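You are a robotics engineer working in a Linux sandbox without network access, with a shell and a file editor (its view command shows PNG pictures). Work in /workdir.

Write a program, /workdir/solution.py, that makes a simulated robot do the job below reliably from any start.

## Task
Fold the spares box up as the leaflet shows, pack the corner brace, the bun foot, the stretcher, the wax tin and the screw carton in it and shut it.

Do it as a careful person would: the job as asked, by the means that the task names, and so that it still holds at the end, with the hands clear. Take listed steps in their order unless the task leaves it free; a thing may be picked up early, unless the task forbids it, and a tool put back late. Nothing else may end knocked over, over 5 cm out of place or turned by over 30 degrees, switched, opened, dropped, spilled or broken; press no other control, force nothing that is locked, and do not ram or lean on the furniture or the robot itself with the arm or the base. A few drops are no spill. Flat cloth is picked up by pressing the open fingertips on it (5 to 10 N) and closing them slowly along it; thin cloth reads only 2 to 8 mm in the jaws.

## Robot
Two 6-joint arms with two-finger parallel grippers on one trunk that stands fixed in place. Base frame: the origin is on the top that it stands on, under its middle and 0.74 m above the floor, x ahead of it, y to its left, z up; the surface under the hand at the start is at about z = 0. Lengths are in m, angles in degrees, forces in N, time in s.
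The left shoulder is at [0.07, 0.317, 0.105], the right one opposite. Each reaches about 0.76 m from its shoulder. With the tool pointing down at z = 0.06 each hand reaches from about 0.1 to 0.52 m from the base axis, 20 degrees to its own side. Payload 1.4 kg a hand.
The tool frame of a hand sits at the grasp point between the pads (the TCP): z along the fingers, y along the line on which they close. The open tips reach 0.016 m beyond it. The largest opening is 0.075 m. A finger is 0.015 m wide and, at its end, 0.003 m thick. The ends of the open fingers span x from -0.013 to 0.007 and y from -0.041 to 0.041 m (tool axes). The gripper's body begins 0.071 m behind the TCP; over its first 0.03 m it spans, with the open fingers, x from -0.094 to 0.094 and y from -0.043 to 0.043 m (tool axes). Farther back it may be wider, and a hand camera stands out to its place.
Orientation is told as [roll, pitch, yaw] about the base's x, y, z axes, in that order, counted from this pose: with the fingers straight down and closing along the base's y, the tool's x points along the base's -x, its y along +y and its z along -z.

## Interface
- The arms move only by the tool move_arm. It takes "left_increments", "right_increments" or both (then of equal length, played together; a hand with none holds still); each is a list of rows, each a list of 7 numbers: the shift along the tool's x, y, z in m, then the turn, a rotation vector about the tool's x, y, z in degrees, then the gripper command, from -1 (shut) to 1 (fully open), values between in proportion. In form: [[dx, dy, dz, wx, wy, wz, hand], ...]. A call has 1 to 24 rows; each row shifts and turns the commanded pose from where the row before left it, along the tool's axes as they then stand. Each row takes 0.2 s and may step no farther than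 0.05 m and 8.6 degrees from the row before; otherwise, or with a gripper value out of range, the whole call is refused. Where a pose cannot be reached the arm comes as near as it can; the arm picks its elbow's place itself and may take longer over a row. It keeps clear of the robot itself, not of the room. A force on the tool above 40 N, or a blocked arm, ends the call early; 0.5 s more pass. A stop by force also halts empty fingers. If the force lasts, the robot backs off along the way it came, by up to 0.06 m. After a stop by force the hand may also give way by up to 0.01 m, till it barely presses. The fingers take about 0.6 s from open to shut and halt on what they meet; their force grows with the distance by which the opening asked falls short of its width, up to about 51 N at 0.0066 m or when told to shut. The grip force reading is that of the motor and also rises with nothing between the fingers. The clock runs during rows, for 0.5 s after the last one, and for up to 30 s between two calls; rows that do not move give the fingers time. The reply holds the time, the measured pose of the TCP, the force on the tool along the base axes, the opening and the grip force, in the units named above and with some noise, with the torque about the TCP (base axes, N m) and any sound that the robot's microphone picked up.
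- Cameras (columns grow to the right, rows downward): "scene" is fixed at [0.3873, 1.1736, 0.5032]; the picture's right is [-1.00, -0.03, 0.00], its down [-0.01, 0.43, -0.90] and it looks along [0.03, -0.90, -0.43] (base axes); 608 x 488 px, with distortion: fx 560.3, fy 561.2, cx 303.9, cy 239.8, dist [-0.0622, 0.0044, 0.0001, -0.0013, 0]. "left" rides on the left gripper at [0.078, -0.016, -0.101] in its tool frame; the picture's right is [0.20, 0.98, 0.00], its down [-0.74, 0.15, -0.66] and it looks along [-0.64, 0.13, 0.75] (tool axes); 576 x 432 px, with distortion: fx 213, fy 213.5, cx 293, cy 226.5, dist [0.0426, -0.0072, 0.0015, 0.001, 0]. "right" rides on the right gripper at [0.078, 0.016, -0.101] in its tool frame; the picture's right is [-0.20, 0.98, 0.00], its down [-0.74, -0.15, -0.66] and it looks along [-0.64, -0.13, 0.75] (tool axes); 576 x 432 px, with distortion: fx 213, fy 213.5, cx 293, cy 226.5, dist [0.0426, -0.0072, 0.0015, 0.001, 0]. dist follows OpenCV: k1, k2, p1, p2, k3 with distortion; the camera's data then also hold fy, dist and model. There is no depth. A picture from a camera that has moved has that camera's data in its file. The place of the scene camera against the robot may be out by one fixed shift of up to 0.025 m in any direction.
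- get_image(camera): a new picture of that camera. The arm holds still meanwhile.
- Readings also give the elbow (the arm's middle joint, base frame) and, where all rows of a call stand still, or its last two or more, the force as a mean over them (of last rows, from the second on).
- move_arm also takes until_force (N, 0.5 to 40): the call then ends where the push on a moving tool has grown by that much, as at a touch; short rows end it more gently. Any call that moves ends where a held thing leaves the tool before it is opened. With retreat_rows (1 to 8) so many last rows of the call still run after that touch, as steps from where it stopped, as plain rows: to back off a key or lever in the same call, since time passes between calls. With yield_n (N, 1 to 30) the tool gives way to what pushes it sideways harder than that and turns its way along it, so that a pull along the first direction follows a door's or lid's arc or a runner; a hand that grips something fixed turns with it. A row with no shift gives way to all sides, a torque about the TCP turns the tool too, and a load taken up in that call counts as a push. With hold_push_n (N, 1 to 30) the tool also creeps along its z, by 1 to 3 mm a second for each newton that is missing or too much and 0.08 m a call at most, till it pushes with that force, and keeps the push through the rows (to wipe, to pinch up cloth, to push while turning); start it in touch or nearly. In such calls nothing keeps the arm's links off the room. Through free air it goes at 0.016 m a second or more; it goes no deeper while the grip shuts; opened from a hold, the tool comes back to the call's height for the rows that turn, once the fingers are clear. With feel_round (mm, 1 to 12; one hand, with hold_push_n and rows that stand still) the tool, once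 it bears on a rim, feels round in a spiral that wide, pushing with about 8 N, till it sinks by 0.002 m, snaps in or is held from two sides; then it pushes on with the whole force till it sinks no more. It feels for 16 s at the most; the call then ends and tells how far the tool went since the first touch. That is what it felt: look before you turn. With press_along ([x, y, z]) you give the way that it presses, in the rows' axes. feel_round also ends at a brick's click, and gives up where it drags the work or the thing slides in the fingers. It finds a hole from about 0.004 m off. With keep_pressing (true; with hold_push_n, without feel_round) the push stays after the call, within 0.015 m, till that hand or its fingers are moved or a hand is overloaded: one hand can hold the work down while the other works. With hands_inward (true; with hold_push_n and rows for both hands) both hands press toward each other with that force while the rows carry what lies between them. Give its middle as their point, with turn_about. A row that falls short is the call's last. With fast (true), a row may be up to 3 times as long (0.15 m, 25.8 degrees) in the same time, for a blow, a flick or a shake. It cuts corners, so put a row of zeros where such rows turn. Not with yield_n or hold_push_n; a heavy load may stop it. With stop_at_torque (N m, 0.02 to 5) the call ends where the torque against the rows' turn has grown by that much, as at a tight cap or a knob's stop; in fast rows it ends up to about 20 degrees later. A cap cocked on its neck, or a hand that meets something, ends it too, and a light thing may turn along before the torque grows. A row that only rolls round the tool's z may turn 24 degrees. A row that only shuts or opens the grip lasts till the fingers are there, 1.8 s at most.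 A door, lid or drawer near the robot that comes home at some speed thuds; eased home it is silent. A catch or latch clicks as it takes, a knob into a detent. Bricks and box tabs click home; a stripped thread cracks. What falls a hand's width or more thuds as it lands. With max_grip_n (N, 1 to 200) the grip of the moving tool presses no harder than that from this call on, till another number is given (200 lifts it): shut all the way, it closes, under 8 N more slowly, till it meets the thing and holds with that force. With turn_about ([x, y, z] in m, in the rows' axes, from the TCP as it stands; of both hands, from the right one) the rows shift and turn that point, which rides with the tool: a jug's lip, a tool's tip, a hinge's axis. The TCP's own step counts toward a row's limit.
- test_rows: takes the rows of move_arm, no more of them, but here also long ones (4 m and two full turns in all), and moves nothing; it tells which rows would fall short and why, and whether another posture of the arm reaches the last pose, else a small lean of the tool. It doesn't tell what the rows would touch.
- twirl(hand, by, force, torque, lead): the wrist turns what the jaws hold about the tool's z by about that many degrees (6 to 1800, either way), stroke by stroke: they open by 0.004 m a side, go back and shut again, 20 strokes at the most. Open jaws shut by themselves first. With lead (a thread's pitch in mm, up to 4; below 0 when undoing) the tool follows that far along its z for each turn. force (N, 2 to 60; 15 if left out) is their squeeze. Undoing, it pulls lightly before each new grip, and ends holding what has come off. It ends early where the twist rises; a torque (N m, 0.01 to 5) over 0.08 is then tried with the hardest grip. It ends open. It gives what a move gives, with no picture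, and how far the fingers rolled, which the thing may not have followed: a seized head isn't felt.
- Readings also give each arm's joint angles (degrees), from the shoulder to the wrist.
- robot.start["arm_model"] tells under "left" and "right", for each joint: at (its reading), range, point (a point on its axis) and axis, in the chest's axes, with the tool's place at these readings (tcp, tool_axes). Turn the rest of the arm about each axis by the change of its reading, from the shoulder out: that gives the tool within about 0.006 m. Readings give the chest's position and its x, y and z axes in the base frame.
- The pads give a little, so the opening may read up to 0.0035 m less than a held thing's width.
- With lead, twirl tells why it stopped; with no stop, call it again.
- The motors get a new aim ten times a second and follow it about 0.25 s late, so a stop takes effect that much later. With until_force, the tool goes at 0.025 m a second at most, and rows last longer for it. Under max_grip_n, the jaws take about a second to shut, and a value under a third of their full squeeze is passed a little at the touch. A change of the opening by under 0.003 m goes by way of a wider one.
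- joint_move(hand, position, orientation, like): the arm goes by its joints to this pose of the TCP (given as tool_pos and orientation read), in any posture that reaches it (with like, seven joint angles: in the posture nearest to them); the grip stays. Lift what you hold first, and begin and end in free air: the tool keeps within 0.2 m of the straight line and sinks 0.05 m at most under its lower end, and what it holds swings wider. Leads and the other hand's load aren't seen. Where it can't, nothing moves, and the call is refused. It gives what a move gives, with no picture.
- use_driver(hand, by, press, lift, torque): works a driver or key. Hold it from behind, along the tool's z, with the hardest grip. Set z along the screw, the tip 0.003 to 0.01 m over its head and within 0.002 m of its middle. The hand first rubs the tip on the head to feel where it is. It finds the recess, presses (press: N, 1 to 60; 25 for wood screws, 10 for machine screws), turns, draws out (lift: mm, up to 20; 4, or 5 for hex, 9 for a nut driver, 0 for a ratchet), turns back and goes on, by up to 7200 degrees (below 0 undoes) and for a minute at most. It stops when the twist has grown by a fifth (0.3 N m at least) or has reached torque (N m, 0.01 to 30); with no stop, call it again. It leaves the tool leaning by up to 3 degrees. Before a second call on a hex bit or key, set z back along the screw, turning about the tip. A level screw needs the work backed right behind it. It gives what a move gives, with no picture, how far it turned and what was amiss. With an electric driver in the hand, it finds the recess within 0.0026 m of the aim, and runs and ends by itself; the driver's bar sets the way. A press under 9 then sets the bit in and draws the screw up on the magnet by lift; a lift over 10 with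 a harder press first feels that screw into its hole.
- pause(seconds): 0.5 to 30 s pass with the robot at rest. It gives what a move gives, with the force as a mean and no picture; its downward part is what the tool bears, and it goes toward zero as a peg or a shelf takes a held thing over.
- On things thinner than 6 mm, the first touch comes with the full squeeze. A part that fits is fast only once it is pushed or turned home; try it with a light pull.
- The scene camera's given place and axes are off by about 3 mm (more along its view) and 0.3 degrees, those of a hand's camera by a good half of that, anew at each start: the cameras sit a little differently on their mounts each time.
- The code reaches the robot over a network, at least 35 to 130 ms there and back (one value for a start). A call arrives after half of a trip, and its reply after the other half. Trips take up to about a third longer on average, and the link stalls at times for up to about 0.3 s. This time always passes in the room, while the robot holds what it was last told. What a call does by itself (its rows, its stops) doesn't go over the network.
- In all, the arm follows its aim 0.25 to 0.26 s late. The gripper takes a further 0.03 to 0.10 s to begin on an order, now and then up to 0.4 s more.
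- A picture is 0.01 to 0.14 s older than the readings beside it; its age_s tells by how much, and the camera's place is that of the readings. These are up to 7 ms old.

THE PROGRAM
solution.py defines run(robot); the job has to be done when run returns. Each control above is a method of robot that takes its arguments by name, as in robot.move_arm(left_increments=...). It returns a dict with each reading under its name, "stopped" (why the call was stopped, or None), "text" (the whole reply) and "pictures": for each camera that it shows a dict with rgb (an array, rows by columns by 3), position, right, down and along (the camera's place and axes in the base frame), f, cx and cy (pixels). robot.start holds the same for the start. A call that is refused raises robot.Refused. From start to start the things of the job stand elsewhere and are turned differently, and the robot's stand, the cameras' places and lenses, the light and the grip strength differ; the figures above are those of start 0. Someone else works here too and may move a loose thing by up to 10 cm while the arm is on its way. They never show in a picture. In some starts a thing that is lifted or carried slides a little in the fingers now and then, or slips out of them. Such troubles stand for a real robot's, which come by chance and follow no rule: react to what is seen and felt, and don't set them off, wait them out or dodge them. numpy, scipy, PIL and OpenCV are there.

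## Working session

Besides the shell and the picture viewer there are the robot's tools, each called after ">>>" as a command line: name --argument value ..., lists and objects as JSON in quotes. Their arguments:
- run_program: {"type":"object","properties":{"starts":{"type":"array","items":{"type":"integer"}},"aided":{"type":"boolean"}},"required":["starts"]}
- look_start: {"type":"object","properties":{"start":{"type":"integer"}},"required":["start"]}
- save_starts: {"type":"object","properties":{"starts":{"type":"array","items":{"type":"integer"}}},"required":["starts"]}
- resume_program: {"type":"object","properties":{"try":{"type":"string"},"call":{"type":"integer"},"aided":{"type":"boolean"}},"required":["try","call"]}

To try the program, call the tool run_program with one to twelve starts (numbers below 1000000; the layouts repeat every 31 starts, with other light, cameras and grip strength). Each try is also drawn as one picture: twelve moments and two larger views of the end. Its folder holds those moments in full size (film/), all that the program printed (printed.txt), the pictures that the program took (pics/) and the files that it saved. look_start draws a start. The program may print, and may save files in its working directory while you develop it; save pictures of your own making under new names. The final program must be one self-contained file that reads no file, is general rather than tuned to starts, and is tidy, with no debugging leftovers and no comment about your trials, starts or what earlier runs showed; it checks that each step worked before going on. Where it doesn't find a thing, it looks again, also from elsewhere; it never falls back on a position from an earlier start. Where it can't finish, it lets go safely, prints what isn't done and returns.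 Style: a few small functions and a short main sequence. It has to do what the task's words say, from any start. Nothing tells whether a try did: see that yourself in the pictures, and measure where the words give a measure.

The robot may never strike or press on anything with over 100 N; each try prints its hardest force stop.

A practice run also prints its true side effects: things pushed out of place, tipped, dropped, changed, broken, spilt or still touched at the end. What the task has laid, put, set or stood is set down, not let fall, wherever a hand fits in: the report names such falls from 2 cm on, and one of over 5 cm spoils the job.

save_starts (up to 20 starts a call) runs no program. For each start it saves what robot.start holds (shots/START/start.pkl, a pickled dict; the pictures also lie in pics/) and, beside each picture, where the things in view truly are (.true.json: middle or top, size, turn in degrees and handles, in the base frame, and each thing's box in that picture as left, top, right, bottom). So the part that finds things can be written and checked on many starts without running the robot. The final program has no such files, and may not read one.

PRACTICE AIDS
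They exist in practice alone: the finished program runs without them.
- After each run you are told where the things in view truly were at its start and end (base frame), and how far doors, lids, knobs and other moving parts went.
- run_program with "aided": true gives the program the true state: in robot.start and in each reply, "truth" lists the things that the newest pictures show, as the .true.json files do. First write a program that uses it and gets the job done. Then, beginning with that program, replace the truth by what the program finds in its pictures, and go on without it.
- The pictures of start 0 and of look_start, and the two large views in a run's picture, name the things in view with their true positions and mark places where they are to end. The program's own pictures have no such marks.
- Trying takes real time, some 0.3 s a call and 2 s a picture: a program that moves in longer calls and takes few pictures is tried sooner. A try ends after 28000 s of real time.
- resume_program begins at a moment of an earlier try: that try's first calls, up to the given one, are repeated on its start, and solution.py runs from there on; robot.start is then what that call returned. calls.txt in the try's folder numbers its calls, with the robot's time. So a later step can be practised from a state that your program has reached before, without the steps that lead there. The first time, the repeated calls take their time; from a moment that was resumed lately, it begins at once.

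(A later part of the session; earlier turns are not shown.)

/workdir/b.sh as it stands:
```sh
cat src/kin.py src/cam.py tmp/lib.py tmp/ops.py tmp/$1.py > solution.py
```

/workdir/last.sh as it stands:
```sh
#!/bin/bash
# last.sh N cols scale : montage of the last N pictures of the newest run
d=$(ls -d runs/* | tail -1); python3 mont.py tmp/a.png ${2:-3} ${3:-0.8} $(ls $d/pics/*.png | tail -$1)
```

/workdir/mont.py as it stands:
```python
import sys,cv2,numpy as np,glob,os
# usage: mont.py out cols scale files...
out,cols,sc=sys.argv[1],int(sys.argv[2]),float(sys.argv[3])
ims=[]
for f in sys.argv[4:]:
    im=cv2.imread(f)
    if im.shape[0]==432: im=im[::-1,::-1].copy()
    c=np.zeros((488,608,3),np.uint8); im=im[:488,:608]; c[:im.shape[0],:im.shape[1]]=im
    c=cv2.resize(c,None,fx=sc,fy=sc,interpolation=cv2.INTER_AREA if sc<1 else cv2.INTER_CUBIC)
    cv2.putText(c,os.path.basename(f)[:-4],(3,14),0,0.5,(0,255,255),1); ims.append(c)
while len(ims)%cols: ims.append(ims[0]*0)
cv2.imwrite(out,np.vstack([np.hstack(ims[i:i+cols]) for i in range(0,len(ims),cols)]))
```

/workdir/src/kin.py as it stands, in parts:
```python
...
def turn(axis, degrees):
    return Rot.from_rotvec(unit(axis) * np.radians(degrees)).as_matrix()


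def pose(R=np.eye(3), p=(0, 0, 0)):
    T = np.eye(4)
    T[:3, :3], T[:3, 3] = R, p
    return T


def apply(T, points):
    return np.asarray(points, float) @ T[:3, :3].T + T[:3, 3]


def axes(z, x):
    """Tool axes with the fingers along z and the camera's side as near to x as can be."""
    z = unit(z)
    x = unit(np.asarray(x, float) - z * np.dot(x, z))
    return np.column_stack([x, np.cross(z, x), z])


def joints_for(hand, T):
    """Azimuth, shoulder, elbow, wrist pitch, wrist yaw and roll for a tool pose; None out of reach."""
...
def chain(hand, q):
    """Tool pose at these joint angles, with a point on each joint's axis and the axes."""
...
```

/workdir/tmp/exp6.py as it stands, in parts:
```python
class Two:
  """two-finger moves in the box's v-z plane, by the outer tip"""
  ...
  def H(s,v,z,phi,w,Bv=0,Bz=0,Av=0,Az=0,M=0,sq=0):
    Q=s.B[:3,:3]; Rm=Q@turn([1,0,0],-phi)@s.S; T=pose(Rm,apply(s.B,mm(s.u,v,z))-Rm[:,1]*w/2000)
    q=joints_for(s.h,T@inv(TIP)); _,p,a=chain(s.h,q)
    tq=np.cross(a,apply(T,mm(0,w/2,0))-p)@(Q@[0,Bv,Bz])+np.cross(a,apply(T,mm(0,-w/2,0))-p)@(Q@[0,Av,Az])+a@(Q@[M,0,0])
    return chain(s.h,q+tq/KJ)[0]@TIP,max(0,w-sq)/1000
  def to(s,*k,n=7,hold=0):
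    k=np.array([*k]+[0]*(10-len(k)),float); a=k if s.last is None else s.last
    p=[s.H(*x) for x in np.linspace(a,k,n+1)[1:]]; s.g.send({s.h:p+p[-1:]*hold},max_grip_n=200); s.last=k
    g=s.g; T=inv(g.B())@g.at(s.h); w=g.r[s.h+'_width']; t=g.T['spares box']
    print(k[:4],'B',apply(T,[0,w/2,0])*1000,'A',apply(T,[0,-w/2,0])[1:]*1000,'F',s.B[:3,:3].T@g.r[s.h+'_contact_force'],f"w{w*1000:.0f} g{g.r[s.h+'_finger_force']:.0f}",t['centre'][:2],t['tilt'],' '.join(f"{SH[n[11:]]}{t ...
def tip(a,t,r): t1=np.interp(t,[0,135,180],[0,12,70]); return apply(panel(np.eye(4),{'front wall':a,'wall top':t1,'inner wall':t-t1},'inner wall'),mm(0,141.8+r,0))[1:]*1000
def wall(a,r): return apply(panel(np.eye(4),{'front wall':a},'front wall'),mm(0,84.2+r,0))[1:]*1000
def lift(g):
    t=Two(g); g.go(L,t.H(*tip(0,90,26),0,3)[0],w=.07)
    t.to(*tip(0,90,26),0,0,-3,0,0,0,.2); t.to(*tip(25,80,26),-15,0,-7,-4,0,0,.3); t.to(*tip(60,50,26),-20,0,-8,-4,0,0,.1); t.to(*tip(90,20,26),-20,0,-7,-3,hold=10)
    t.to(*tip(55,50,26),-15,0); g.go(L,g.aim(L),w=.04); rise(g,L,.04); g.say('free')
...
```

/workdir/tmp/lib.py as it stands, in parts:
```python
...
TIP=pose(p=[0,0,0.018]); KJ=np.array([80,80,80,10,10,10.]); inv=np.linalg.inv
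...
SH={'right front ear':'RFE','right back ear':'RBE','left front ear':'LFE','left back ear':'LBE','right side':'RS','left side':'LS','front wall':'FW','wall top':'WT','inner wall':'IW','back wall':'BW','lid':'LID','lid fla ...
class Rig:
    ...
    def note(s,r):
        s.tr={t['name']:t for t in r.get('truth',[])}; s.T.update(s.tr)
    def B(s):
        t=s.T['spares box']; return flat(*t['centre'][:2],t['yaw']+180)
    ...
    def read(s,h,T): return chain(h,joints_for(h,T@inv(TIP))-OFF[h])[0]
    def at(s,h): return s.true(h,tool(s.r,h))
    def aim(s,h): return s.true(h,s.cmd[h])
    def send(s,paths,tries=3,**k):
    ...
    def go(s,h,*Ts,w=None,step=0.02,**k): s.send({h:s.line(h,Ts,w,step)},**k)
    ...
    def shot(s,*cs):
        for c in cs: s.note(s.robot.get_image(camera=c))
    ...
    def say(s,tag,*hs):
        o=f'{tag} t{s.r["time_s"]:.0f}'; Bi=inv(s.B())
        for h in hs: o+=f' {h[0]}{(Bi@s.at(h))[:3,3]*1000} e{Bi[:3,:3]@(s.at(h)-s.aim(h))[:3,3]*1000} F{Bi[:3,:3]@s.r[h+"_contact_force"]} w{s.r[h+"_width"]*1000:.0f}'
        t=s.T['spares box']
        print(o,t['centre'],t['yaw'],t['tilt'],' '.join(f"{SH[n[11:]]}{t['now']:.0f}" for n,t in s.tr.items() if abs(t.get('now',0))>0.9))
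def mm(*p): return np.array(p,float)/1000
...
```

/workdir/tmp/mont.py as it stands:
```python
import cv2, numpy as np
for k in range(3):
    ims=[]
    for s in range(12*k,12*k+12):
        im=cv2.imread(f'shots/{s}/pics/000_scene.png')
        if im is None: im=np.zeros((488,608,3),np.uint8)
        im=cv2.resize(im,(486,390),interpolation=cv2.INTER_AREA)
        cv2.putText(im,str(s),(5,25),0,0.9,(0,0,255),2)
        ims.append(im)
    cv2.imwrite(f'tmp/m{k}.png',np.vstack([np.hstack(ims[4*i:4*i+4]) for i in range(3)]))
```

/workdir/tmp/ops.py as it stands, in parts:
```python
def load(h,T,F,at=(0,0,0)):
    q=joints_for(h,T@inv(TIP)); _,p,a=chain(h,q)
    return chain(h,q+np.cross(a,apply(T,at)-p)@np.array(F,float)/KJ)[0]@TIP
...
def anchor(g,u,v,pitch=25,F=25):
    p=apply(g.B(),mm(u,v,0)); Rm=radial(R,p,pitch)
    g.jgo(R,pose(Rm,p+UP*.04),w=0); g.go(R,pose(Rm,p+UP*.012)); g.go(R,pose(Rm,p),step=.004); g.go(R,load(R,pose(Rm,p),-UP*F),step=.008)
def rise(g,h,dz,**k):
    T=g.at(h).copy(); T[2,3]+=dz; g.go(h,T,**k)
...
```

```bash
cd /workdir && python3 - <<'EOF'
s=open('tmp/exp6.py').read()
i=s.index('def lift(g)')
open('tmp/ops.py','a').write(s[:i])
open('tmp/exp6.py','w').write('''
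def front(g):
    t=Two(g,tilt=-25); g.go(L,t.H(*tip(0,90,30),0,3)[0],w=.07)
    t.to(*tip(0,90,30),0,0,-3,0,0,0,.2); t.to(*tip(25,80,30),-15,0,-7,-4,0,0,.3); t.to(*tip(60,50,30),-20,0,-8,-4,0,0,.1); t.to(*tip(93,20,30),-20,0,-8,-4,hold=5)
    t.to(*tip(93,40,32),-10,45,-5,-3); t.to(*tip(92,75,36),5,45,-3,-8); t.to(*tip(92,85,36),15,45,-1,-16); t.to(*tip(92,85,36),15,0,-1,-16); g.shot('left')
    vA,zA=tip(92,85,39)
    def byA(v,z,phi,w,*k,**kw): t.to(v+w*np.cos(np.radians(phi)),z-w*np.sin(np.radians(phi)),phi,w,*k,**kw)
    byA(vA,zA,-8,0,0,0,-1,-16); byA(vA,zA,-8,54,0,0,-1,-16); g.shot('left'); byA(vA,zA,15,54,0,0,-1,-16); byA(vA,zA,15,44,0,0,0,-16); g.shot('left','scene')
    for k in range(4): byA(vA,zA-5,10,42,0,0,0,-26,hold=12)
    g.shot('left')
    t.to(86,30,0,26,0,-3,2,-8); t.to(86,20,0,16,0,-3,0,-4); g.shot('left'); t.to(86,18,0,9,0,-2,0,-2,0,9,hold=6); t.to(86,18,0,9,0,-8,0,-8,0,9,hold=6); g.shot('left')
    t.to(86,18,0,9,0,0,0,0,0,9); g.go(L,g.aim(L),w=.04); rise(g,L,.07); g.say('free')
def run(robot):
    g=Rig(robot); g.shot('left')
    anchor(g,0,-200,30); front(g); g.shot('scene','left')
''')
EOF
sh b.sh exp6
```

```text
(no output)
```

>>> resume_program --try "024_start0" --call 181 --aided true

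```text
start 0: the program ran to its end; ended at 453 s after 38 calls; force stops 0; side effects: spares lid is still touched; picture: runs/029_start0/film.png
truly, at the start (base frame, m): spares box middle [0.322, 0.347, 0.002], turned 147.0 degrees; corner brace middle [0.435, 0.632, 0.016], turned -178.0 degrees; spares box inside top [0.321, 0.346, 0.003], turned 147.0 degrees; bun foot middle [0.523, 0.565, 0.014], turned -6.0 degrees; stretcher middle [0.657, 0.497, 0.011], turned -155.0 degrees; wax tin middle [0.284, -0.018, 0.011], turned -149.0 degrees; screw carton middle [0.14, -0.204, 0.013], turned -78.0 degrees; spares box right front ear middle [0.275, 0.509, 0.002], turned to -0.0 degrees (shut 90.0, open 0.0); spares box right side middle [0.215, 0.417, 0.002], turned to 0.0 degrees (shut 90.0, open 0.0); spares box right back ear middle [0.156, 0.325, 0.002], turned to 0.0 degrees (shut 90.0, open 0.0); tape measure middle [0.198, -0.071, 0.019], turned -49.0 degrees; spares box front wall middle [0.382, 0.439, 0.002], turned to -0.0 degrees (shut 90.0, open 0.0); spares box wall top middle [0.397, 0.463, 0.002], turned to -0.0 degrees (shut 90.0, open 0.0); spares box inner wall middle [0.413, 0.487, 0.002], turned to -0.0 degrees (shut 90.0, open 0.0); spares box back wall middle [0.262, 0.255, 0.002], turned to -0.0 degrees (shut 90.0, open 0.0); spares box right lid wing middle [0.105, 0.229, 0.002], turned to 0.0 degrees (shut 90.0, open 0.0)
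truly, at the end (base frame, m): spares box middle [0.314, 0.28, 0.002], turned 139.0 degrees; corner brace middle [0.435, 0.632, 0.016], turned -178.0 degrees; spares box inside top [0.313, 0.279, 0.003], turned 139.0 degrees; bun foot middle [0.523, 0.565, 0.014], turned -6.0 degrees; stretcher middle [0.657, 0.497, 0.011], turned -155.0 degrees; wax tin middle [0.288, -0.029, 0.011], turned -141.0 degrees; screw carton middle [0.14, -0.204, 0.013], turned -78.0 degrees; spares box lid middle [0.175, 0.118, 0.001], turned to 0.2 degrees (shut 90.0, open 0.0); spares box inner wall middle [0.379, 0.355, 0.064], turned to 77.7 degrees (shut 90.0, open 0.0); spares box right front ear middle [0.311, 0.397, 0.033], turned to 78.3 degrees (shut 90.0, open 0.0); spares box wall top middle [0.391, 0.369, 0.045], turned to 10.7 degrees (shut 90.0, open 0.0); spares box front wall middle [0.38, 0.356, 0.022], turned to 52.3 degrees (shut 90.0, open 0.0); spares box back wall middle [0.243, 0.197, 0.002], turned to -0.2 degrees (shut 90.0, open 0.0); spares box lid flap middle [0.109, 0.042, 0.002], turned to 0.2 degrees (shut 90.0, open 0.0); spares box right side middle [0.233, 0.35, 0.027], turned to 77.9 degrees (shut 90.0, open 0.0); spares box left lid wing middle [0.261, 0.039, 0.002], turned to 0.3 degrees (shut 90.0, open 0.0)
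truly, parts that move: spares box right front ear turns from 90 (shut) to 0 (open) degrees: -0 at the start, -0 to 98.4 on the way, 78.3 at the end; spares box right side turns from 90 (shut) to 0 (open) degrees: 0 at the start, 0 to 87.8 on the way, 77.9 at the end; spares box right back ear turns from 90 (shut) to 0 (open) degrees: 0 at the start, 0 to 0 on the way, 0 at the end; spares box front wall turns from 90 (shut) to 0 (open) degrees: -0 at the start, -0.2 to 92.1 on the way, 52.3 at the end; spares box wall top turns from 90 (shut) to 0 (open) degrees: -0 at the start, -1.5 to 26 on the way, 10.7 at the end; spares box inner wall turns from 90 (shut) to 0 (open) degrees: -0 at the start, -0 to 130.1 on the way, 77.7 at the end; spares box back wall turns from 90 (shut) to 0 (open) degrees: -0 at the start, -3.3 to 1.4 on the way, -0.2 at the end; spares box right lid wing turns from 90 (shut) to 0 (open) degrees: 0 at the start, 0 to 0.3 on the way, 0.3 at the end
3.7  80.3 -20.    0. ] B [  1.5 106.2  77. ] A [104.3  76.3] F [2.8 7.1 1.4] w2 g51 [0.312, 0.28] 0 FW51 IW57 LFE74 RFE77 WT5
[ 70.6  87.2 -20.    0. ] B [ 1.1 69.6 89.6] A [67.6 88.9] F [-0.1  4.5  6.6] w2 g51 [0.312, 0.28] 0 FW91 IW23 LFE91 RFE91 WT-2
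[ 60.   83.4 -10.   45. ] B [-8.1 41.1 71.2] A [-4.  67.1] F [-0.2  0.7  1.2] w45 g0 [0.312, 0.28] 0 FW91 IW68 RFE96 RS76 WT5
[46.7 68.6  5.  45. ] B [-9.4 37.9 65.4] A [-6.8 70.9] F [-0.2 -0.1  8.6] w45 g0 [0.312, 0.28] 0 FW92 IW73 RFE97 RS76 WT6
[45.4 62.4 15.  45. ] B [-10.5  39.6  59.4] A [-3.3 72. ] F [ 0.4 -0.5 14.1] w45 g0 [0.312, 0.28] 0 FW92 IW81 LFE101 RFE98 RS78 WT6
[45.4 62.4 15.   0. ] B [-10.6  38.2  56. ] A [38.2 56. ] F [ 0.3 -0.1 10.6] w0 g40 [0.312, 0.28] 0 FW92 IW84 LFE101 RFE98 RS78 WT8
[42.4 62.5 -8.   0. ] B [-10.1  34.5  52.4] A [34.5 52.4] F [ 0.6  0.8 13.2] w0 g39 [0.312, 0.28] 0 FW92 IW86 LFE101 RFE98 RS79 WT9
[95.9 70.  -8.  54. ] B [-11.   45.3  48.2] A [-7.9 51.3] F [ 3.1 -8.9 12.6] w53 g0 [0.312, 0.28] 0 FW86 IW100 LFE91 RFE89 RS81 WT7
[94.6 48.5 15.  54. ] B [-25.1  57.5  27.6] A [ 8.2 48.3] F [-0.  -7.3  3.4] w54 g0 [0.312, 0.28] 0 FW90 IW125 LFE90 RFE90 RS85 WT14
[84.9 51.1 15.  44. ] B [-25.2  57.4  26.9] A [17.  42.6] F [ 1.  -3.7  3.3] w43 g0 [0.312, 0.28] 0 FW90 IW128 LFE90 RFE90 RS86 WT12
[83.8 50.2 10.  42. ] B [-29.1  57.   17.7] A [16.8 29.1] F [ 2.6 -5.   7.5] w42 g0 [0.312, 0.28] 0 FW90 IW128 RFE90 RS86 WT20
[83.8 50.2 10.  42. ] B [-29.1  57.2  17.7] A [16.9 29.1] F [ 2.6 -4.7  7.7] w42 g0 [0.312, 0.28] 0 FW90 IW128 RFE90 RS87 WT20
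[83.8 50.2 10.  42. ] B [-29.2  57.3  17.6] A [17. 29.] F [ 2.1 -4.5  8.3] w42 g0 [0.312, 0.28] 0 FW90 IW128 RFE90 RS87 WT20
[83.8 50.2 10.  42. ] B [-29.1  57.4  17.7] A [17.2 28.9] F [ 1.2 -6.2  8.3] w42 g0 [0.312, 0.28] 0 FW90 IW128 RFE90 RS87 WT20
[86. 30.  0. 26.] B [-28.5  59.8   9.8] A [34.  12.6] F [-0.  -3.5  3.2] w26 g0 [0.312, 0.28] 0 FW90 IW129 RFE90 RS87 WT26
[86. 20.  0. 16.] B [-25.6  56.3   4.8] A [40.9  6.6] F [-0.4 -2.5  3.8] w16 g0 [0.312, 0.28] 0 FW90 IW130 RFE90 RS88 WT24
[86. 18.  0.  9.] B [-22.9  52.7   4.4] A [52.7  4.4] F [-2.2 -3.6 -0.4] w0 g37 [0.312, 0.28] 0 FW90 IW128 LFE90 RFE90 RS88 WT19
[86. 18.  0.  9.] B [-24.2  53.6   0.5] A [53.6  0.5] F [-0.3 -0.9  9.9] w0 g37 [0.312, 0.28] 0 FW90 IW130 LFE90 RFE90 RS88 WT20
[86. 18.  0.  9.] B [-21.9  53.8   3.9] A [53.8  3.9] F [-3.1 -4.1 -2. ] w0 g37 [0.312, 0.28] 1 FW90 IW130 LFE90 RFE90 RS88 WT20
free t453 [0.314, 0.28, 0.002] 139.0 0 IW78 RFE78 WT11 FW52 RS78
```

```bash
cd /workdir && cat > tmp/exp6.py <<'EOF'
def front(g):
    t=Two(g,tilt=-20); g.go(L,t.H(*tip(0,90,30),0,3)[0],w=.07)
    def byA(v,z,phi,w,*k,**kw): t.to(v+w*np.cos(np.radians(phi)),z-w*np.sin(np.radians(phi)),phi,w,*k,**kw)
    t.to(*tip(0,90,28),0,0,-3,0,0,0,.2); t.to(*tip(25,80,28),-15,0,-7,-4,0,0,.3); t.to(*tip(60,50,28),-20,0,-8,-4,0,0,.1); t.to(*tip(93,20,28),-20,0,-8,-4,hold=5)
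    t.to(*tip(93,40,30),-10,30,-5,-3); t.to(*tip(92,75,34),0,30,-2,-8); t.to(*tip(90,88,36),0,30,3,-16); t.to(*tip(88,100,36),0,30,8,-16); t.to(*tip(88,130,38),-5,30,7,-8); t.to(*tip(90,150,42),-15,24,5,-2); g.shot('left')
    byA(40,3,-20,22,4,0,0,-4); byA(40,0,-20,22,4,0,0,-22); g.shot('left')
    for w in (28,34,40,46): byA(40,0,-20,w,8,0,0,-22,hold=3)
    g.shot('left','scene'); byA(40,0,-20,20,0,0,0,-10); byA(40,10,-20,20); rise(g,L,.07); g.say('free')
def run(robot):
    g=Rig(robot); g.shot('left')
    anchor(g,0,-200,30); front(g); g.shot('scene','left')
EOF
sh b.sh exp6
```

```text
(no output)
```

>>> resume_program --try "024_start0" --call 181 --aided true

```text
start 0: the program ran to its end; ended at 493 s after 31 calls; force stops 0; side effects: spares lid is still touched; picture: runs/030_start0/film.png
truly, at the start (base frame, m): spares box middle [0.322, 0.347, 0.002], turned 147.0 degrees; corner brace middle [0.435, 0.632, 0.016], turned -178.0 degrees; spares box inside top [0.321, 0.346, 0.003], turned 147.0 degrees; bun foot middle [0.523, 0.565, 0.014], turned -6.0 degrees; stretcher middle [0.657, 0.497, 0.011], turned -155.0 degrees; wax tin middle [0.284, -0.018, 0.011], turned -149.0 degrees; screw carton middle [0.14, -0.204, 0.013], turned -78.0 degrees; spares box right front ear middle [0.275, 0.509, 0.002], turned to -0.0 degrees (shut 90.0, open 0.0); spares box right side middle [0.215, 0.417, 0.002], turned to 0.0 degrees (shut 90.0, open 0.0); spares box right back ear middle [0.156, 0.325, 0.002], turned to 0.0 degrees (shut 90.0, open 0.0); tape measure middle [0.198, -0.071, 0.019], turned -49.0 degrees; spares box front wall middle [0.382, 0.439, 0.002], turned to -0.0 degrees (shut 90.0, open 0.0); spares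 box wall top middle [0.397, 0.463, 0.002], turned to -0.0 degrees (shut 90.0, open 0.0); spares box inner wall middle [0.413, 0.487, 0.002], turned to -0.0 degrees (shut 90.0, open 0.0); spares box back wall middle [0.262, 0.255, 0.002], turned to -0.0 degrees (shut 90.0, open 0.0); spares box right lid wing middle [0.105, 0.229, 0.002], turned to 0.0 degrees (shut 90.0, open 0.0)
truly, at the end (base frame, m): spares box middle [0.313, 0.28, 0.002], turned 140.0 degrees; corner brace middle [0.435, 0.632, 0.016], turned -178.0 degrees; spares box inside top [0.312, 0.279, 0.003], turned 140.0 degrees; bun foot middle [0.523, 0.565, 0.014], turned -6.0 degrees; stretcher middle [0.657, 0.497, 0.011], turned -155.0 degrees; wax tin middle [0.288, -0.029, 0.011], turned -141.0 degrees; screw carton middle [0.14, -0.204, 0.013], turned -78.0 degrees; spares box lid middle [0.174, 0.117, 0.001], turned to 0.4 degrees (shut 90.0, open 0.0); spares box inner wall middle [0.374, 0.352, 0.058], turned to 83.2 degrees (shut 90.0, open 0.0); spares box wall top middle [0.388, 0.369, 0.045], turned to 23.1 degrees (shut 90.0, open 0.0); spares box front wall middle [0.377, 0.356, 0.022], turned to 51.9 degrees (shut 90.0, open 0.0); spares box right front ear middle [0.309, 0.397, 0.032], turned to 78.3 degrees (shut 90.0, open 0.0); spares box back wall middle [0.242, 0.197, 0.002], turned to -0.6 degrees (shut 90.0, open 0.0); spares box lid flap middle [0.109, 0.041, 0.002], turned to 0.2 degrees (shut 90.0, open 0.0); spares box left lid wing middle [0.261, 0.039, 0.002], turned to 0.3 degrees (shut 90.0, open 0.0); spares box right side middle [0.231, 0.349, 0.027], turned to 78.2 degrees (shut 90.0, open 0.0)
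truly, parts that move: spares box right front ear turns from 90 (shut) to 0 (open) degrees: -0 at the start, -0 to 97.8 on the way, 78.3 at the end; spares box right side turns from 90 (shut) to 0 (open) degrees: 0 at the start, 0 to 90.9 on the way, 78.2 at the end; spares box right back ear turns from 90 (shut) to 0 (open) degrees: 0 at the start, 0 to 0 on the way, 0 at the end; spares box front wall turns from 90 (shut) to 0 (open) degrees: -0 at the start, -0.2 to 92.1 on the way, 51.9 at the end; spares box wall top turns from 90 (shut) to 0 (open) degrees: -0 at the start, -1.7 to 51.7 on the way, 23.1 at the end; spares box inner wall turns from 90 (shut) to 0 (open) degrees: -0 at the start, -0 to 139.1 on the way, 83.2 at the end; spares box back wall turns from 90 (shut) to 0 (open) degrees: -0 at the start, -0.6 to 1.4 on the way, -0.6 at the end; spares box right lid wing turns from 90 (shut) to 0 (open) degrees: 0 at the start, 0 to 0.3 on the way, 0.3 at the end
[143.2  30.4   0.    0. ] B [  1.6 144.5  34.3] A [142.4  34.3] F [0.6 0.4 2.1] w2 g51 [0.312, 0.28] 0 IW82 LFE68 RFE75 WT8
[130.2  54.  -15.    0. ] B [  1.1 131.8  48.9] A [129.7  48.4] F [2.1 7.9 1.3] w2 g51 [0.312, 0.28] 1 BW1 FW12 IW84 LFE68 RFE75 WT9
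[104.4  78.4 -20.    0. ] B [  1.1 106.3  75.7] A [104.2  75. ] F [1.2 6.1 3.1] w2 g51 [0.312, 0.28] 0 FW53 IW54 LFE75 RFE77 WT4
[ 71.4  85.4 -20.    0. ] B [ 0.8 71.3 86.7] A [69.2 86. ] F [0.7 4.1 6.4] w2 g51 [0.312, 0.28] 0 FW91 IW23 LFE92 RFE92 WT-2
[ 61.4  82.  -10.   30. ] B [-7.4 42.4 71. ] A [12.5 68.1] F [-0.2  1.7  1.9] w30 g1 [0.312, 0.28] 0 FW92 IW66 LFE99 RFE97 RS76 WT5
[48.6 68.1  0.  30. ] B [-8.  40.6 66.1] A [10.7 66.8] F [1.  0.6 7.1] w30 g0 [0.312, 0.28] 0 FW92 IW72 LFE100 RFE98 RS76 WT5
[47.4 61.8  0.  30. ] B [-9.3 41.8 59.3] A [12.3 60. ] F [ 0.6 -3.2 14.9] w30 g0 [0.312, 0.28] 0 FW92 IW80 LFE100 RFE98 RS77 WT5
[49.3 55.5  0.  30. ] B [-8.8 50.1 55.3] A [21.  55.2] F [ 1.1 -7.2 15.4] w29 g0 [0.312, 0.28] 0 FW85 IW91 LFE91 RFE88 RS79 WT7
[54.  36.8 -5.  30. ] B [-8.3 50.2 50.1] A [21.3 47.8] F [ -2.3 -10.7  18.7] w29 g0 [0.312, 0.28] 0 FW85 IW97 LFE91 RFE88 RS80 WT7
[ 58.4  22.5 -15.   24. ] B [-7.9 57.4 25.7] A [34.8 19.7] F [-1.7 -6.9  5.9] w23 g0 [0.312, 0.28] 0 FW90 IW124 LFE90 RFE90 RS85 WT16
[ 60.7  10.5 -20.   22. ] B [-7.7 57.9  9.3] A [36.9  2.2] F [-0.4 -5.1  6.9] w22 g0 [0.312, 0.28] 0 FW90 IW126 LFE90 RFE90 RS86 WT24
[ 60.7   7.5 -20.   22. ] B [-10.3  54.6   3.8] A [33.8 -3.1] F [ 0.3 -6.1 24.4] w22 g0 [0.312, 0.28] 0 FW90 IW126 LFE90 RFE90 RS86 WT23
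[ 66.3   9.6 -20.   28. ] B [-10.   57.3   5. ] A [35.7 -2.2] F [-1.2 -9.3 25.3] w23 g0 [0.312, 0.28] 0 FW90 IW128 LFE90 RFE90 RS87 WT22
[ 71.9  11.6 -20.   34. ] B [-10.   60.8   5.5] A [36.  -2.4] F [ 0.2 -7.5 25.2] w26 g0 [0.312, 0.28] 0 FW90 IW139 LFE90 RFE90 RS90 WT14
[ 77.6  13.7 -20.   40. ] B [-10.4  70.7   9.7] A [34.8 -2.2] F [ -1.6 -10.1  26. ] w38 g0 [0.313, 0.28] 0 FW91 IW130 LFE90 RFE90 RS91 WT38
[ 83.2  15.7 -20.   46. ] B [-10.3  75.7  11.4] A [34.9 -1.9] F [-0.5 -8.1 26.6] w43 g0 [0.313, 0.28] 0 FW91 IW125 LFE90 RFE90 RS91 WT52
[ 58.8   6.8 -20.   20. ] B [-7.5 54.2  7.3] A [35.7  1. ] F [-0.6 -2.2 15.8] w20 g0 [0.313, 0.28] 0 FW88 IW116 LFE89 RS89 WT32
[ 58.8  16.8 -20.   20. ] B [-7.3 54.1 10.5] A [35.2  4.2] F [-0.4 -1.9 -1.3] w20 g0 [0.313, 0.28] 0 FW87 IW113 LFE89 RS89 WT32
free t493 [0.313, 0.28, 0.002] 140.0 0 IW83 WT23 FW52 RS78 LFE78
```

```bash
cd /workdir && tail -22 runs/030_start0/calls.txt | cut -c1-150; ./last.sh 4 2 1.3
```

```text
191 403.0 s move_arm
192 404.9 s move_arm
193 406.9 s move_arm
194 408.9 s move_arm
195 410.8 s move_arm
196 412.8 s move_arm
197 414.8 s move_arm
198 414.8 s get_image
199 416.8 s move_arm
200 418.7 s move_arm
201 418.7 s get_image
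202 421.3 s move_arm
203 457.5 s move_arm
204 485.1 s move_arm
205 487.8 s move_arm
206 487.9 s get_image
207 487.9 s get_image
208 489.9 s move_arm
209 491.9 s move_arm
210 493.2 s move_arm
211 493.2 s get_image
212 493.3 s get_image
```

View /workdir/tmp/a.png

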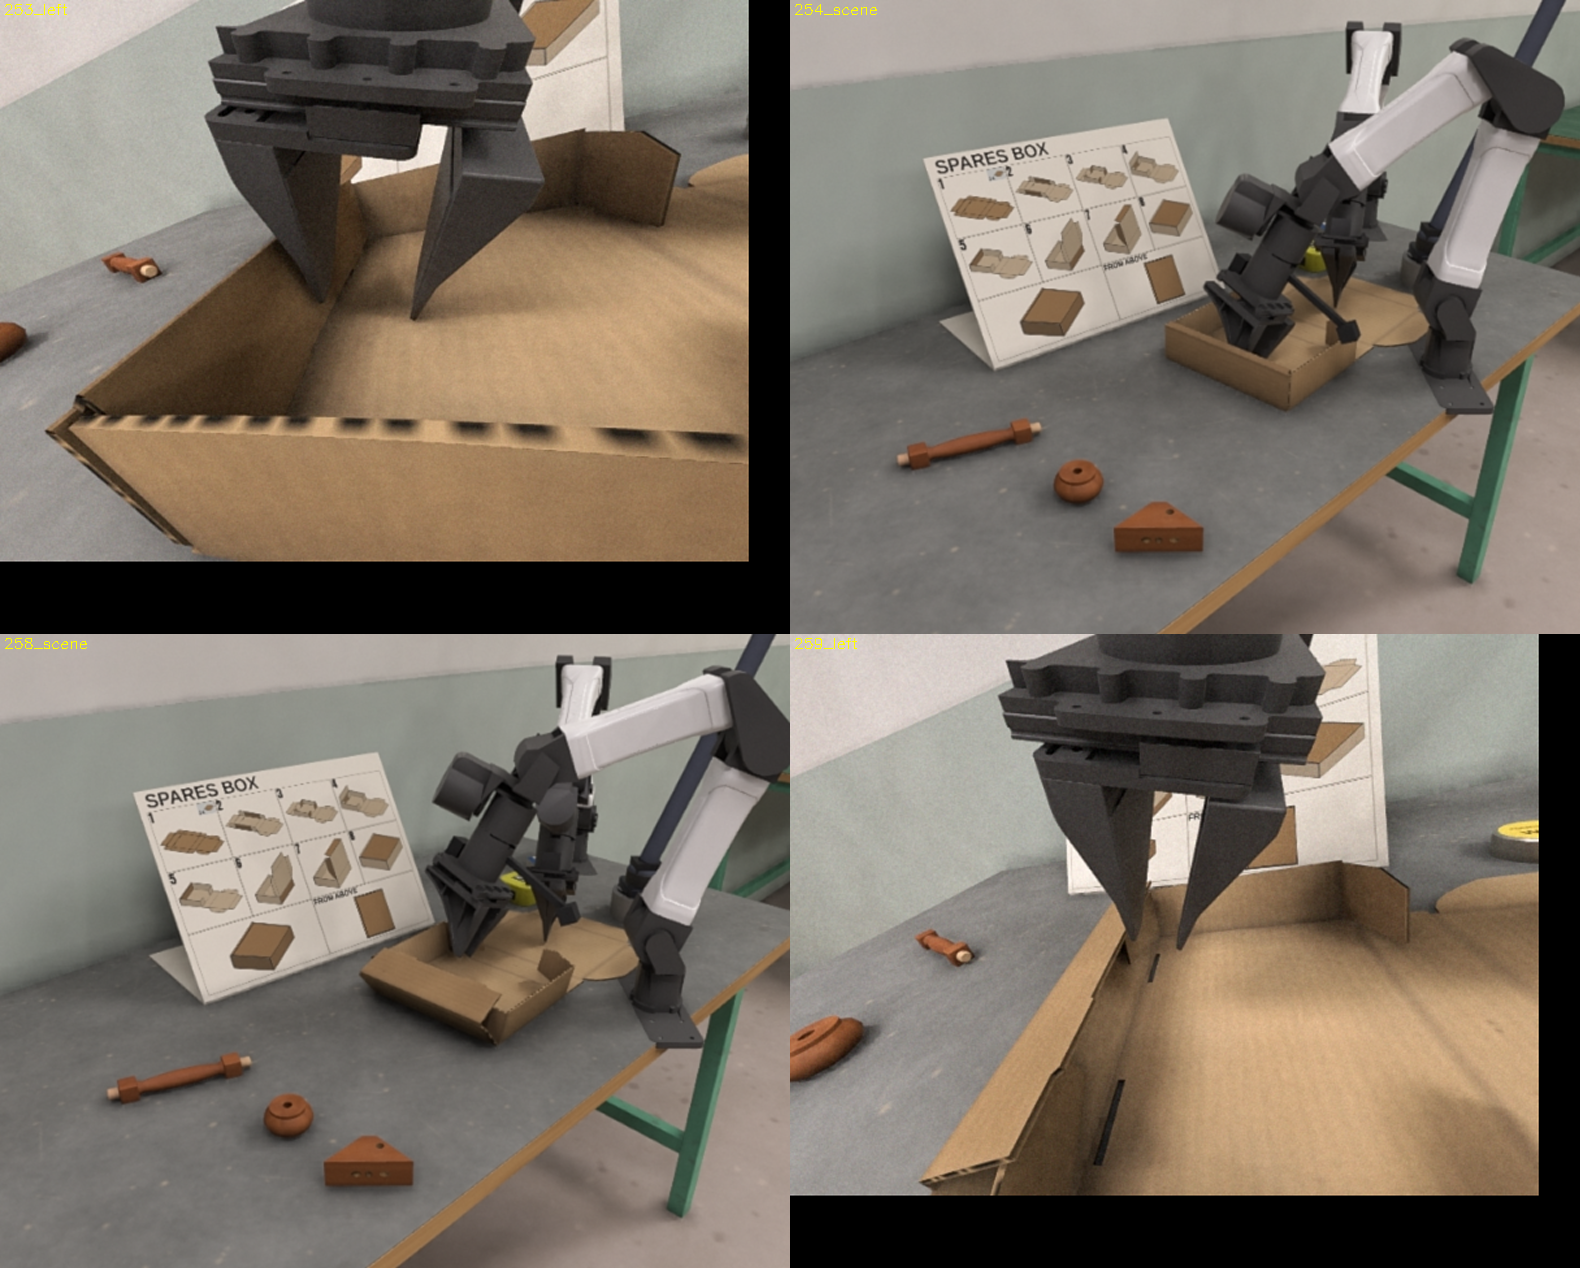

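```bash
cd /workdir && cat >> tmp/ops.py <<'EOF'
def resume(robot,name):
    g=Rig(robot); t0=robot.start.get('time_s',g.r['time_s']); log=pickle.load(open(f'/workdir/runs/{name}/log.pkl','rb'))
    i=int(np.argmin([abs(r['time_s']-t0) for c,r in log])); g.cmd=dict(log[i][0])
    for c,r in log[:i+1]: g.note(r)
    g.note(g.r); return g
def byA(t,v,z,phi,w,*k,**kw): t.to(v+w*np.cos(np.radians(phi)),z-w*np.sin(np.radians(phi)),phi,w,*k,**kw)
EOF
cat > tmp/exp7.py <<'EOF'
def run(robot):
    g=resume(robot,'030_start0'); t=Two(g,tilt=-20)
    byA(t,40,0,-20,46,8,0,0,-22,0,-8,n=1)
    byA(t,40,0,-20,46,14,0,0,-24,0,-8,n=2)
    byA(t,40,0,-15,46,14,-6,0,-22,0,-8,n=3)
    byA(t,40,0,-12,46,14,-12,0,-18,0,-8,n=3); g.shot('left')
    byA(t,40,0,-20,46,14,0,0,-22,0,-8,n=3)
    byA(t,40,0,-12,46,14,-12,0,-18,0,-8,n=3)
    byA(t,40,0,-20,20,0,0,0,-10); byA(t,40,10,-20,20); rise(g,L,.07); g.say('free'); g.shot('scene','left')
EOF
sh b.sh exp7
```

```text
(no output)
```

>>> resume_program --try "030_start0" --call 205 --aided true

```text
start 0: the program ran to its end; ended at 507 s after 17 calls; force stops 6, the hardest at 45 N; side effects: none; picture: runs/031_start0/film.png
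truly, at the start (base frame, m): spares box middle [0.322, 0.347, 0.002], turned 147.0 degrees; corner brace middle [0.435, 0.632, 0.016], turned -178.0 degrees; spares box inside top [0.321, 0.346, 0.003], turned 147.0 degrees; bun foot middle [0.523, 0.565, 0.014], turned -6.0 degrees; stretcher middle [0.657, 0.497, 0.011], turned -155.0 degrees; wax tin middle [0.284, -0.018, 0.011], turned -149.0 degrees; screw carton middle [0.14, -0.204, 0.013], turned -78.0 degrees; spares box right front ear middle [0.275, 0.509, 0.002], turned to -0.0 degrees (shut 90.0, open 0.0); spares box right side middle [0.215, 0.417, 0.002], turned to 0.0 degrees (shut 90.0, open 0.0); spares box right back ear middle [0.156, 0.325, 0.002], turned to 0.0 degrees (shut 90.0, open 0.0); tape measure middle [0.198, -0.071, 0.019], turned -49.0 degrees; spares box front wall middle [0.382, 0.439, 0.002], turned to -0.0 degrees (shut 90.0, open 0.0); spares box wall top middle [0.397, 0.463, 0.002], turned to -0.0 degrees (shut 90.0, open 0.0); spares box inner wall middle [0.413, 0.487, 0.002], turned to -0.0 degrees (shut 90.0, open 0.0); spares box back wall middle [0.262, 0.255, 0.002], turned to -0.0 degrees (shut 90.0, open 0.0); spares box right lid wing middle [0.105, 0.229, 0.002], turned to 0.0 degrees (shut 90.0, open 0.0)
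truly, at the end (base frame, m): spares box middle [0.359, 0.334, 0.002], turned 139.0 degrees; corner brace middle [0.435, 0.632, 0.016], turned -178.0 degrees; spares box inside top [0.358, 0.333, 0.003], turned 139.0 degrees; bun foot middle [0.523, 0.565, 0.014], turned -6.0 degrees; stretcher middle [0.657, 0.497, 0.011], turned -155.0 degrees; wax tin middle [0.288, -0.029, 0.011], turned -141.0 degrees; screw carton middle [0.14, -0.204, 0.013], turned -78.0 degrees; spares box lid flap middle [0.153, 0.097, 0.002], turned to 0.2 degrees (shut 90.0, open 0.0); spares box lid middle [0.219, 0.173, 0.002], turned to 0.0 degrees (shut 90.0, open 0.0); spares box right back ear middle [0.241, 0.32, 0.032], turned to 74.1 degrees (shut 90.0, open 0.0); spares box right side middle [0.279, 0.404, 0.027], turned to 78.4 degrees (shut 90.0, open 0.0); spares box left lid wing middle [0.305, 0.094, 0.002], turned to 0.3 degrees (shut 90.0, open 0.0); spares box back wall middle [0.287, 0.252, 0.002], turned to -0.0 degrees (shut 90.0, open 0.0); spares box inner wall middle [0.422, 0.407, 0.057], turned to 79.8 degrees (shut 90.0, open 0.0); spares box left back ear middle [0.361, 0.215, 0.032], turned to 74.4 degrees (shut 90.0, open 0.0); spares box left side middle [0.44, 0.264, 0.027], turned to 78.4 degrees (shut 90.0, open 0.0)
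truly, parts that move: spares box right front ear turns from 90 (shut) to 0 (open) degrees: -0 at the start, -0 to 97.8 on the way, 77.3 at the end; spares box right side turns from 90 (shut) to 0 (open) degrees: 0 at the start, 0 to 91 on the way, 78.4 at the end; spares box right back ear turns from 90 (shut) to 0 (open) degrees: 0 at the start, 0 to 74.3 on the way, 74.1 at the end; spares box front wall turns from 90 (shut) to 0 (open) degrees: -0 at the start, -0.2 to 92.1 on the way, 48.8 at the end; spares box wall top turns from 90 (shut) to 0 (open) degrees: -0 at the start, -1.7 to 58 on the way, 27.7 at the end; spares box inner wall turns from 90 (shut) to 0 (open) degrees: -0 at the start, -0 to 139.1 on the way, 79.8 at the end; spares box back wall turns from 90 (shut) to 0 (open) degrees: -0 at the start, -1.9 to 1.4 on the way, -0 at the end; spares box right lid wing turns from 90 (shut) to 0 (open) degrees: 0 at the start, 0 to 0.3 on the way, 0.3 at the end
[ 83.2  15.7 -20.   46. ] B [-10.4  77.6  12.4] A [32.4 -2. ] F [-0.  -7.7 25.5] w47 g0 [0.313, 0.28] 0 FW91 IW124 LFE90 RFE90 RS91 WT56
[ 83.2  15.7 -20.   46. ] B [-10.5  78.8  12.6] A [33.7 -1.9] F [ -0.5 -15.7  29.3] w47 g0 [0.313, 0.28] 0 FW91 IW123 LFE90 RFE90 RS91 WT56
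[ 84.4  11.9 -15.   46. ] B [-11.1  78.9  10.4] A [29.5 -1.8] F [  0.3 -20.8  28.5] w51 g0 [0.313, 0.28] 0 BW-2 FW90 IW121 LFE90 LID1 RFE90 RS91 WT58
! ['stopped in row 2 (left hand): the force on the tool passed its limit at 40 ']
! ['stopped in row 5 (left hand): the force on the tool passed its limit at 45 ']
! ['stopped in row 4 (left hand): the force on the tool passed its limit at 45 ']
! ['stopped in row 4 (left hand): the force on the tool passed its limit at 43 ']
[ 85.    9.6 -12.   46. ] B [-8.6 41.2  7.6] A [-13.7   1.3] F [-0.2 -1.3  5. ] w55 g1 [0.33, 0.301] 0 FW52 IW81 RBE74 RFE80 RS80 WT28
! ['stopped in row 4 (left hand): the force on the tool passed its limit at 43 ']
! ['stopped in row 2 (left hand): the force on the tool passed its limit at 40 ']
[ 83.2  15.7 -20.   46. ] B [-11.5  33.4  24.9] A [-15.    1.4] F [-0.6 -6.9 19.6] w54 g0 [0.363, 0.34] 0 FW49 IW80 LS78 RBE74 RFE77 RS78 WT28
[ 85.    9.6 -12.   46. ] B [-12.9  36.   14.3] A [-15.   -2.8] F [-0.7 -9.7 27.3] w54 g0 [0.363, 0.34] 0 FW49 IW80 LS78 RBE74 RFE77 RS78 WT28
[ 58.8   6.8 -20.   20. ] B [-7.4 -2.2  8.5] A [-19.6   0.8] F [-0.6  4.1  7.6] w19 g0 [0.363, 0.339] 0 FW49 IW80 LBE74 LS78 RBE74 RFE77 RS78
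[ 58.8  16.8 -20.   20. ] B [-3.4 -7.  15.3] A [-25.3   8. ] F [ 1.   1.  -0.4] w20 g0 [0.359, 0.334] 0 FW49 IW80 LBE74 LS78 RBE74 RS78
free t506 [0.359, 0.334, 0.002] 139.0 0 RBE74 RS78 IW80 LBE74 LS78
```

```bash
cd /workdir && cat >> tmp/ops.py <<'EOF'
class Palm:
  def __init__(s,g,h=L): s.g,s.h=g,h; s.B=g.B(); s.last=None; s.c=mm(-94,30,-89)
  def H(s,u,v,z,phi,tilt,Fv=0,Fz=0,P=0):
    Q=s.B[:3,:3]; T=s.B@pose(turn([1,0,0],-phi)@axes([0,0,-1],[-1,0,0])@turn([0,1,0],tilt),mm(u,v,z))
    q=joints_for(s.h,T@inv(TIP)); _,p,a=chain(s.h,q)
    tq=np.cross(a,T[:3,3]-p)@(Q@[0,Fv,Fz])+np.cross(a,apply(T,s.c)-p)@[0,0,-P]
    return chain(s.h,q+tq/KJ)[0]@TIP,0
  def to(s,*k,n=7,hold=0):
    k=np.array([*k]+[0]*(8-len(k)),float); a=k if s.last is None else s.last
    p=[s.H(*x) for x in np.linspace(a,k,n+1)[1:]]; s.g.send({s.h:p+p[-1:]*hold},tries=0,max_grip_n=200); s.last=k
    g=s.g; T=inv(g.B())@g.at(s.h); t=g.T['spares box']
    print(k[3:],'tip',T[:3,3]*1000,'palm',apply(T,s.c)*1000,'F',s.B[:3,:3].T@g.r[s.h+'_contact_force'],t['centre'][:2],t['tilt'],' '.join(f"{SH[n[11:]]}{t['now']:.0f}" for n,t in sorted(g.tr.items()) if abs(t.get('now',0))>0.9 and 'wall' in n))
EOF
cat > tmp/exp7.py <<'EOF'
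def run(robot):
    g=resume(robot,'030_start0'); t=Palm(g)
    t.to(-8,60,22,-15,-20,5,-2,n=3); t.to(-50,62,20,-30,-10,5,-2); t.to(-50,66,14,-32,10,7,-3); g.shot('left','scene')
    t.to(-50,68,12,-32,18,7,-2,2); t.to(-50,68,12,-32,24,7,-2,4); g.shot('left','scene')
    for P in (10,16,22,28): t.to(-50,72,11,-32,26,9,-1,P,hold=3)
    g.shot('left','scene')
    t.to(-50,72,11,-32,22,4,0,0); t.to(-50,50,20,-25,0); rise(g,L,.07); g.say('free'); g.shot('scene','left')
EOF
sh b.sh exp7
```

```text
(no output)
```

>>> resume_program --try "030_start0" --call 197 --aided true

```text
start 0: the program ran to its end; ended at 440 s after 20 calls; force stops 0; side effects: spares lid is still touched; picture: runs/032_start0/film.png
truly, at the start (base frame, m): spares box middle [0.322, 0.347, 0.002], turned 147.0 degrees; corner brace middle [0.435, 0.632, 0.016], turned -178.0 degrees; spares box inside top [0.321, 0.346, 0.003], turned 147.0 degrees; bun foot middle [0.523, 0.565, 0.014], turned -6.0 degrees; stretcher middle [0.657, 0.497, 0.011], turned -155.0 degrees; wax tin middle [0.284, -0.018, 0.011], turned -149.0 degrees; screw carton middle [0.14, -0.204, 0.013], turned -78.0 degrees; spares box right front ear middle [0.275, 0.509, 0.002], turned to -0.0 degrees (shut 90.0, open 0.0); spares box right side middle [0.215, 0.417, 0.002], turned to 0.0 degrees (shut 90.0, open 0.0); spares box right back ear middle [0.156, 0.325, 0.002], turned to 0.0 degrees (shut 90.0, open 0.0); tape measure middle [0.198, -0.071, 0.019], turned -49.0 degrees; spares box front wall middle [0.382, 0.439, 0.002], turned to -0.0 degrees (shut 90.0, open 0.0); spares box wall top middle [0.397, 0.463, 0.002], turned to -0.0 degrees (shut 90.0, open 0.0); spares box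 inner wall middle [0.413, 0.487, 0.002], turned to -0.0 degrees (shut 90.0, open 0.0); spares box back wall middle [0.262, 0.255, 0.002], turned to -0.0 degrees (shut 90.0, open 0.0); spares box right lid wing middle [0.105, 0.229, 0.002], turned to 0.0 degrees (shut 90.0, open 0.0)
truly, at the end (base frame, m): spares box middle [0.312, 0.282, 0.002], turned 140.0 degrees; corner brace middle [0.435, 0.632, 0.016], turned -178.0 degrees; spares box inside top [0.311, 0.28, 0.003], turned 140.0 degrees; bun foot middle [0.523, 0.565, 0.014], turned -6.0 degrees; stretcher middle [0.657, 0.497, 0.011], turned -155.0 degrees; spares box lid middle [0.174, 0.117, 0.001], turned to 0.1 degrees (shut 90.0, open 0.0); spares box inner wall middle [0.372, 0.353, 0.058], turned to 74.1 degrees (shut 90.0, open 0.0); spares box right front ear middle [0.307, 0.399, 0.033], turned to 78.1 degrees (shut 90.0, open 0.0); spares box right side middle [0.23, 0.35, 0.027], turned to 77.8 degrees (shut 90.0, open 0.0); spares box back wall middle [0.241, 0.198, 0.002], turned to -0.1 degrees (shut 90.0, open 0.0); spares box lid flap middle [0.11, 0.041, 0.002], turned to 0.4 degrees (shut 90.0, open 0.0); spares box left lid wing middle [0.261, 0.04, 0.002], turned to 0.3 degrees (shut 90.0, open 0.0); spares box wall top middle [0.386, 0.37, 0.045], turned to 30.7 degrees (shut 90.0, open 0.0); spares box front wall middle [0.376, 0.358, 0.022], turned to 51.9 degrees (shut 90.0, open 0.0); spares box right lid wing middle [0.082, 0.19, 0.002], turned to 0.3 degrees (shut 90.0, open 0.0); spares box left back ear middle [0.316, 0.163, 0.032], turned to 74.7 degrees (shut 90.0, open 0.0)
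truly, parts that move: spares box right front ear turns from 90 (shut) to 0 (open) degrees: -0 at the start, -0 to 97.8 on the way, 78.1 at the end; spares box right side turns from 90 (shut) to 0 (open) degrees: 0 at the start, 0 to 87.7 on the way, 77.8 at the end; spares box right back ear turns from 90 (shut) to 0 (open) degrees: 0 at the start, 0 to 0 on the way, 0 at the end; spares box front wall turns from 90 (shut) to 0 (open) degrees: -0 at the start, -0.2 to 92.1 on the way, 51.9 at the end; spares box wall top turns from 90 (shut) to 0 (open) degrees: -0 at the start, -1.7 to 55.5 on the way, 30.7 at the end; spares box inner wall turns from 90 (shut) to 0 (open) degrees: -0 at the start, -0 to 127.5 on the way, 74.1 at the end; spares box back wall turns from 90 (shut) to 0 (open) degrees: -0 at the start, -2.4 to 1.4 on the way, -0.1 at the end; spares box right lid wing turns from 90 (shut) to 0 (open) degrees: 0 at the start, 0 to 0.3 on the way, 0.3 at the end
[-15. -20.   5.  -2.   0.] tip [-7.1 57.9 23.5] palm [ 48.8  57.4 144.1] F [-0.1 -7.4  2.4] [0.312, 0.28] 0 FW90 IW126 WT16
[-30. -10.   5.  -2.   0.] tip [-21.2  63.   27.4] palm [ 41.8  34.2 140.7] F [ 2.9 -5.3  1.9] [0.312, 0.28] 0 FW90 IW128 WT17
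[-32.  10.   7.  -3.   0.] tip [-22.4  70.3  19.8] palm [ 75.   52.9 108.5] F [ 2.5 -8.6  6.1] [0.312, 0.28] 0 FW90 IW126 WT34
[-32.  18.   7.  -2.   2.] tip [-48.5  70.9   8.2] palm [67.3 65.1 73.2] F [-0.2 -4.9  0.3] [0.312, 0.28] 0 FW90 IW124 WT44
[-32.  24.   7.  -2.   4.] tip [-50.5  72.2   6.9] palm [71.3 72.4 60. ] F [-1.1 -4.9  0.1] [0.312, 0.28] 0 FW90 IW123 WT48
[-32.  26.   9.  -1.  10.] tip [-52.2  73.1  10.1] palm [72.3 74.5 56.5] F [ -1.5 -10.1   8.8] [0.312, 0.28] 0 BW-2 FW90 IW121 WT50
[-32.  26.   9.  -1.  16.] tip [-52.7  73.2   9.5] palm [72.  74.2 55.5] F [-1.3 -8.7 14. ] [0.312, 0.28] 0 BW-2 FW90 IW121 WT52
[-32.  26.   9.  -1.  22.] tip [-53.6  73.3  10. ] palm [71.9 73.2 53.9] F [-1.  -9.2 17.5] [0.312, 0.28] 1 BW-2 FW90 IW119 WT55
[-32.  26.   9.  -1.  28.] tip [-60.3  68.9   1.8] palm [68.1 65.  35.7] F [ 3.8 -3.7 19. ] [0.312, 0.282] 0 FW90 IW116 WT56
[-32.  22.   4.   0.   0.] tip [-55.3  71.5  10.8] palm [67.1 69.7 62.4] F [-2.6 -4.8 -0.5] [0.312, 0.282] 2 FW90 IW119 WT54
[-25.   0.   0.   0.   0.] tip [-48.5  46.3  18.2] palm [ 45.   36.3 112.1] F [ 2.3 -1.2  0.1] [0.312, 0.282] 0 FW86 IW95 WT40
free t440 [0.312, 0.282, 0.002] 140.0 0 IW74 RFE78 RS78 WT31 FW52
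```

```bash
cd /workdir && ./last.sh 6 3 1
```

```text
(no output)
```

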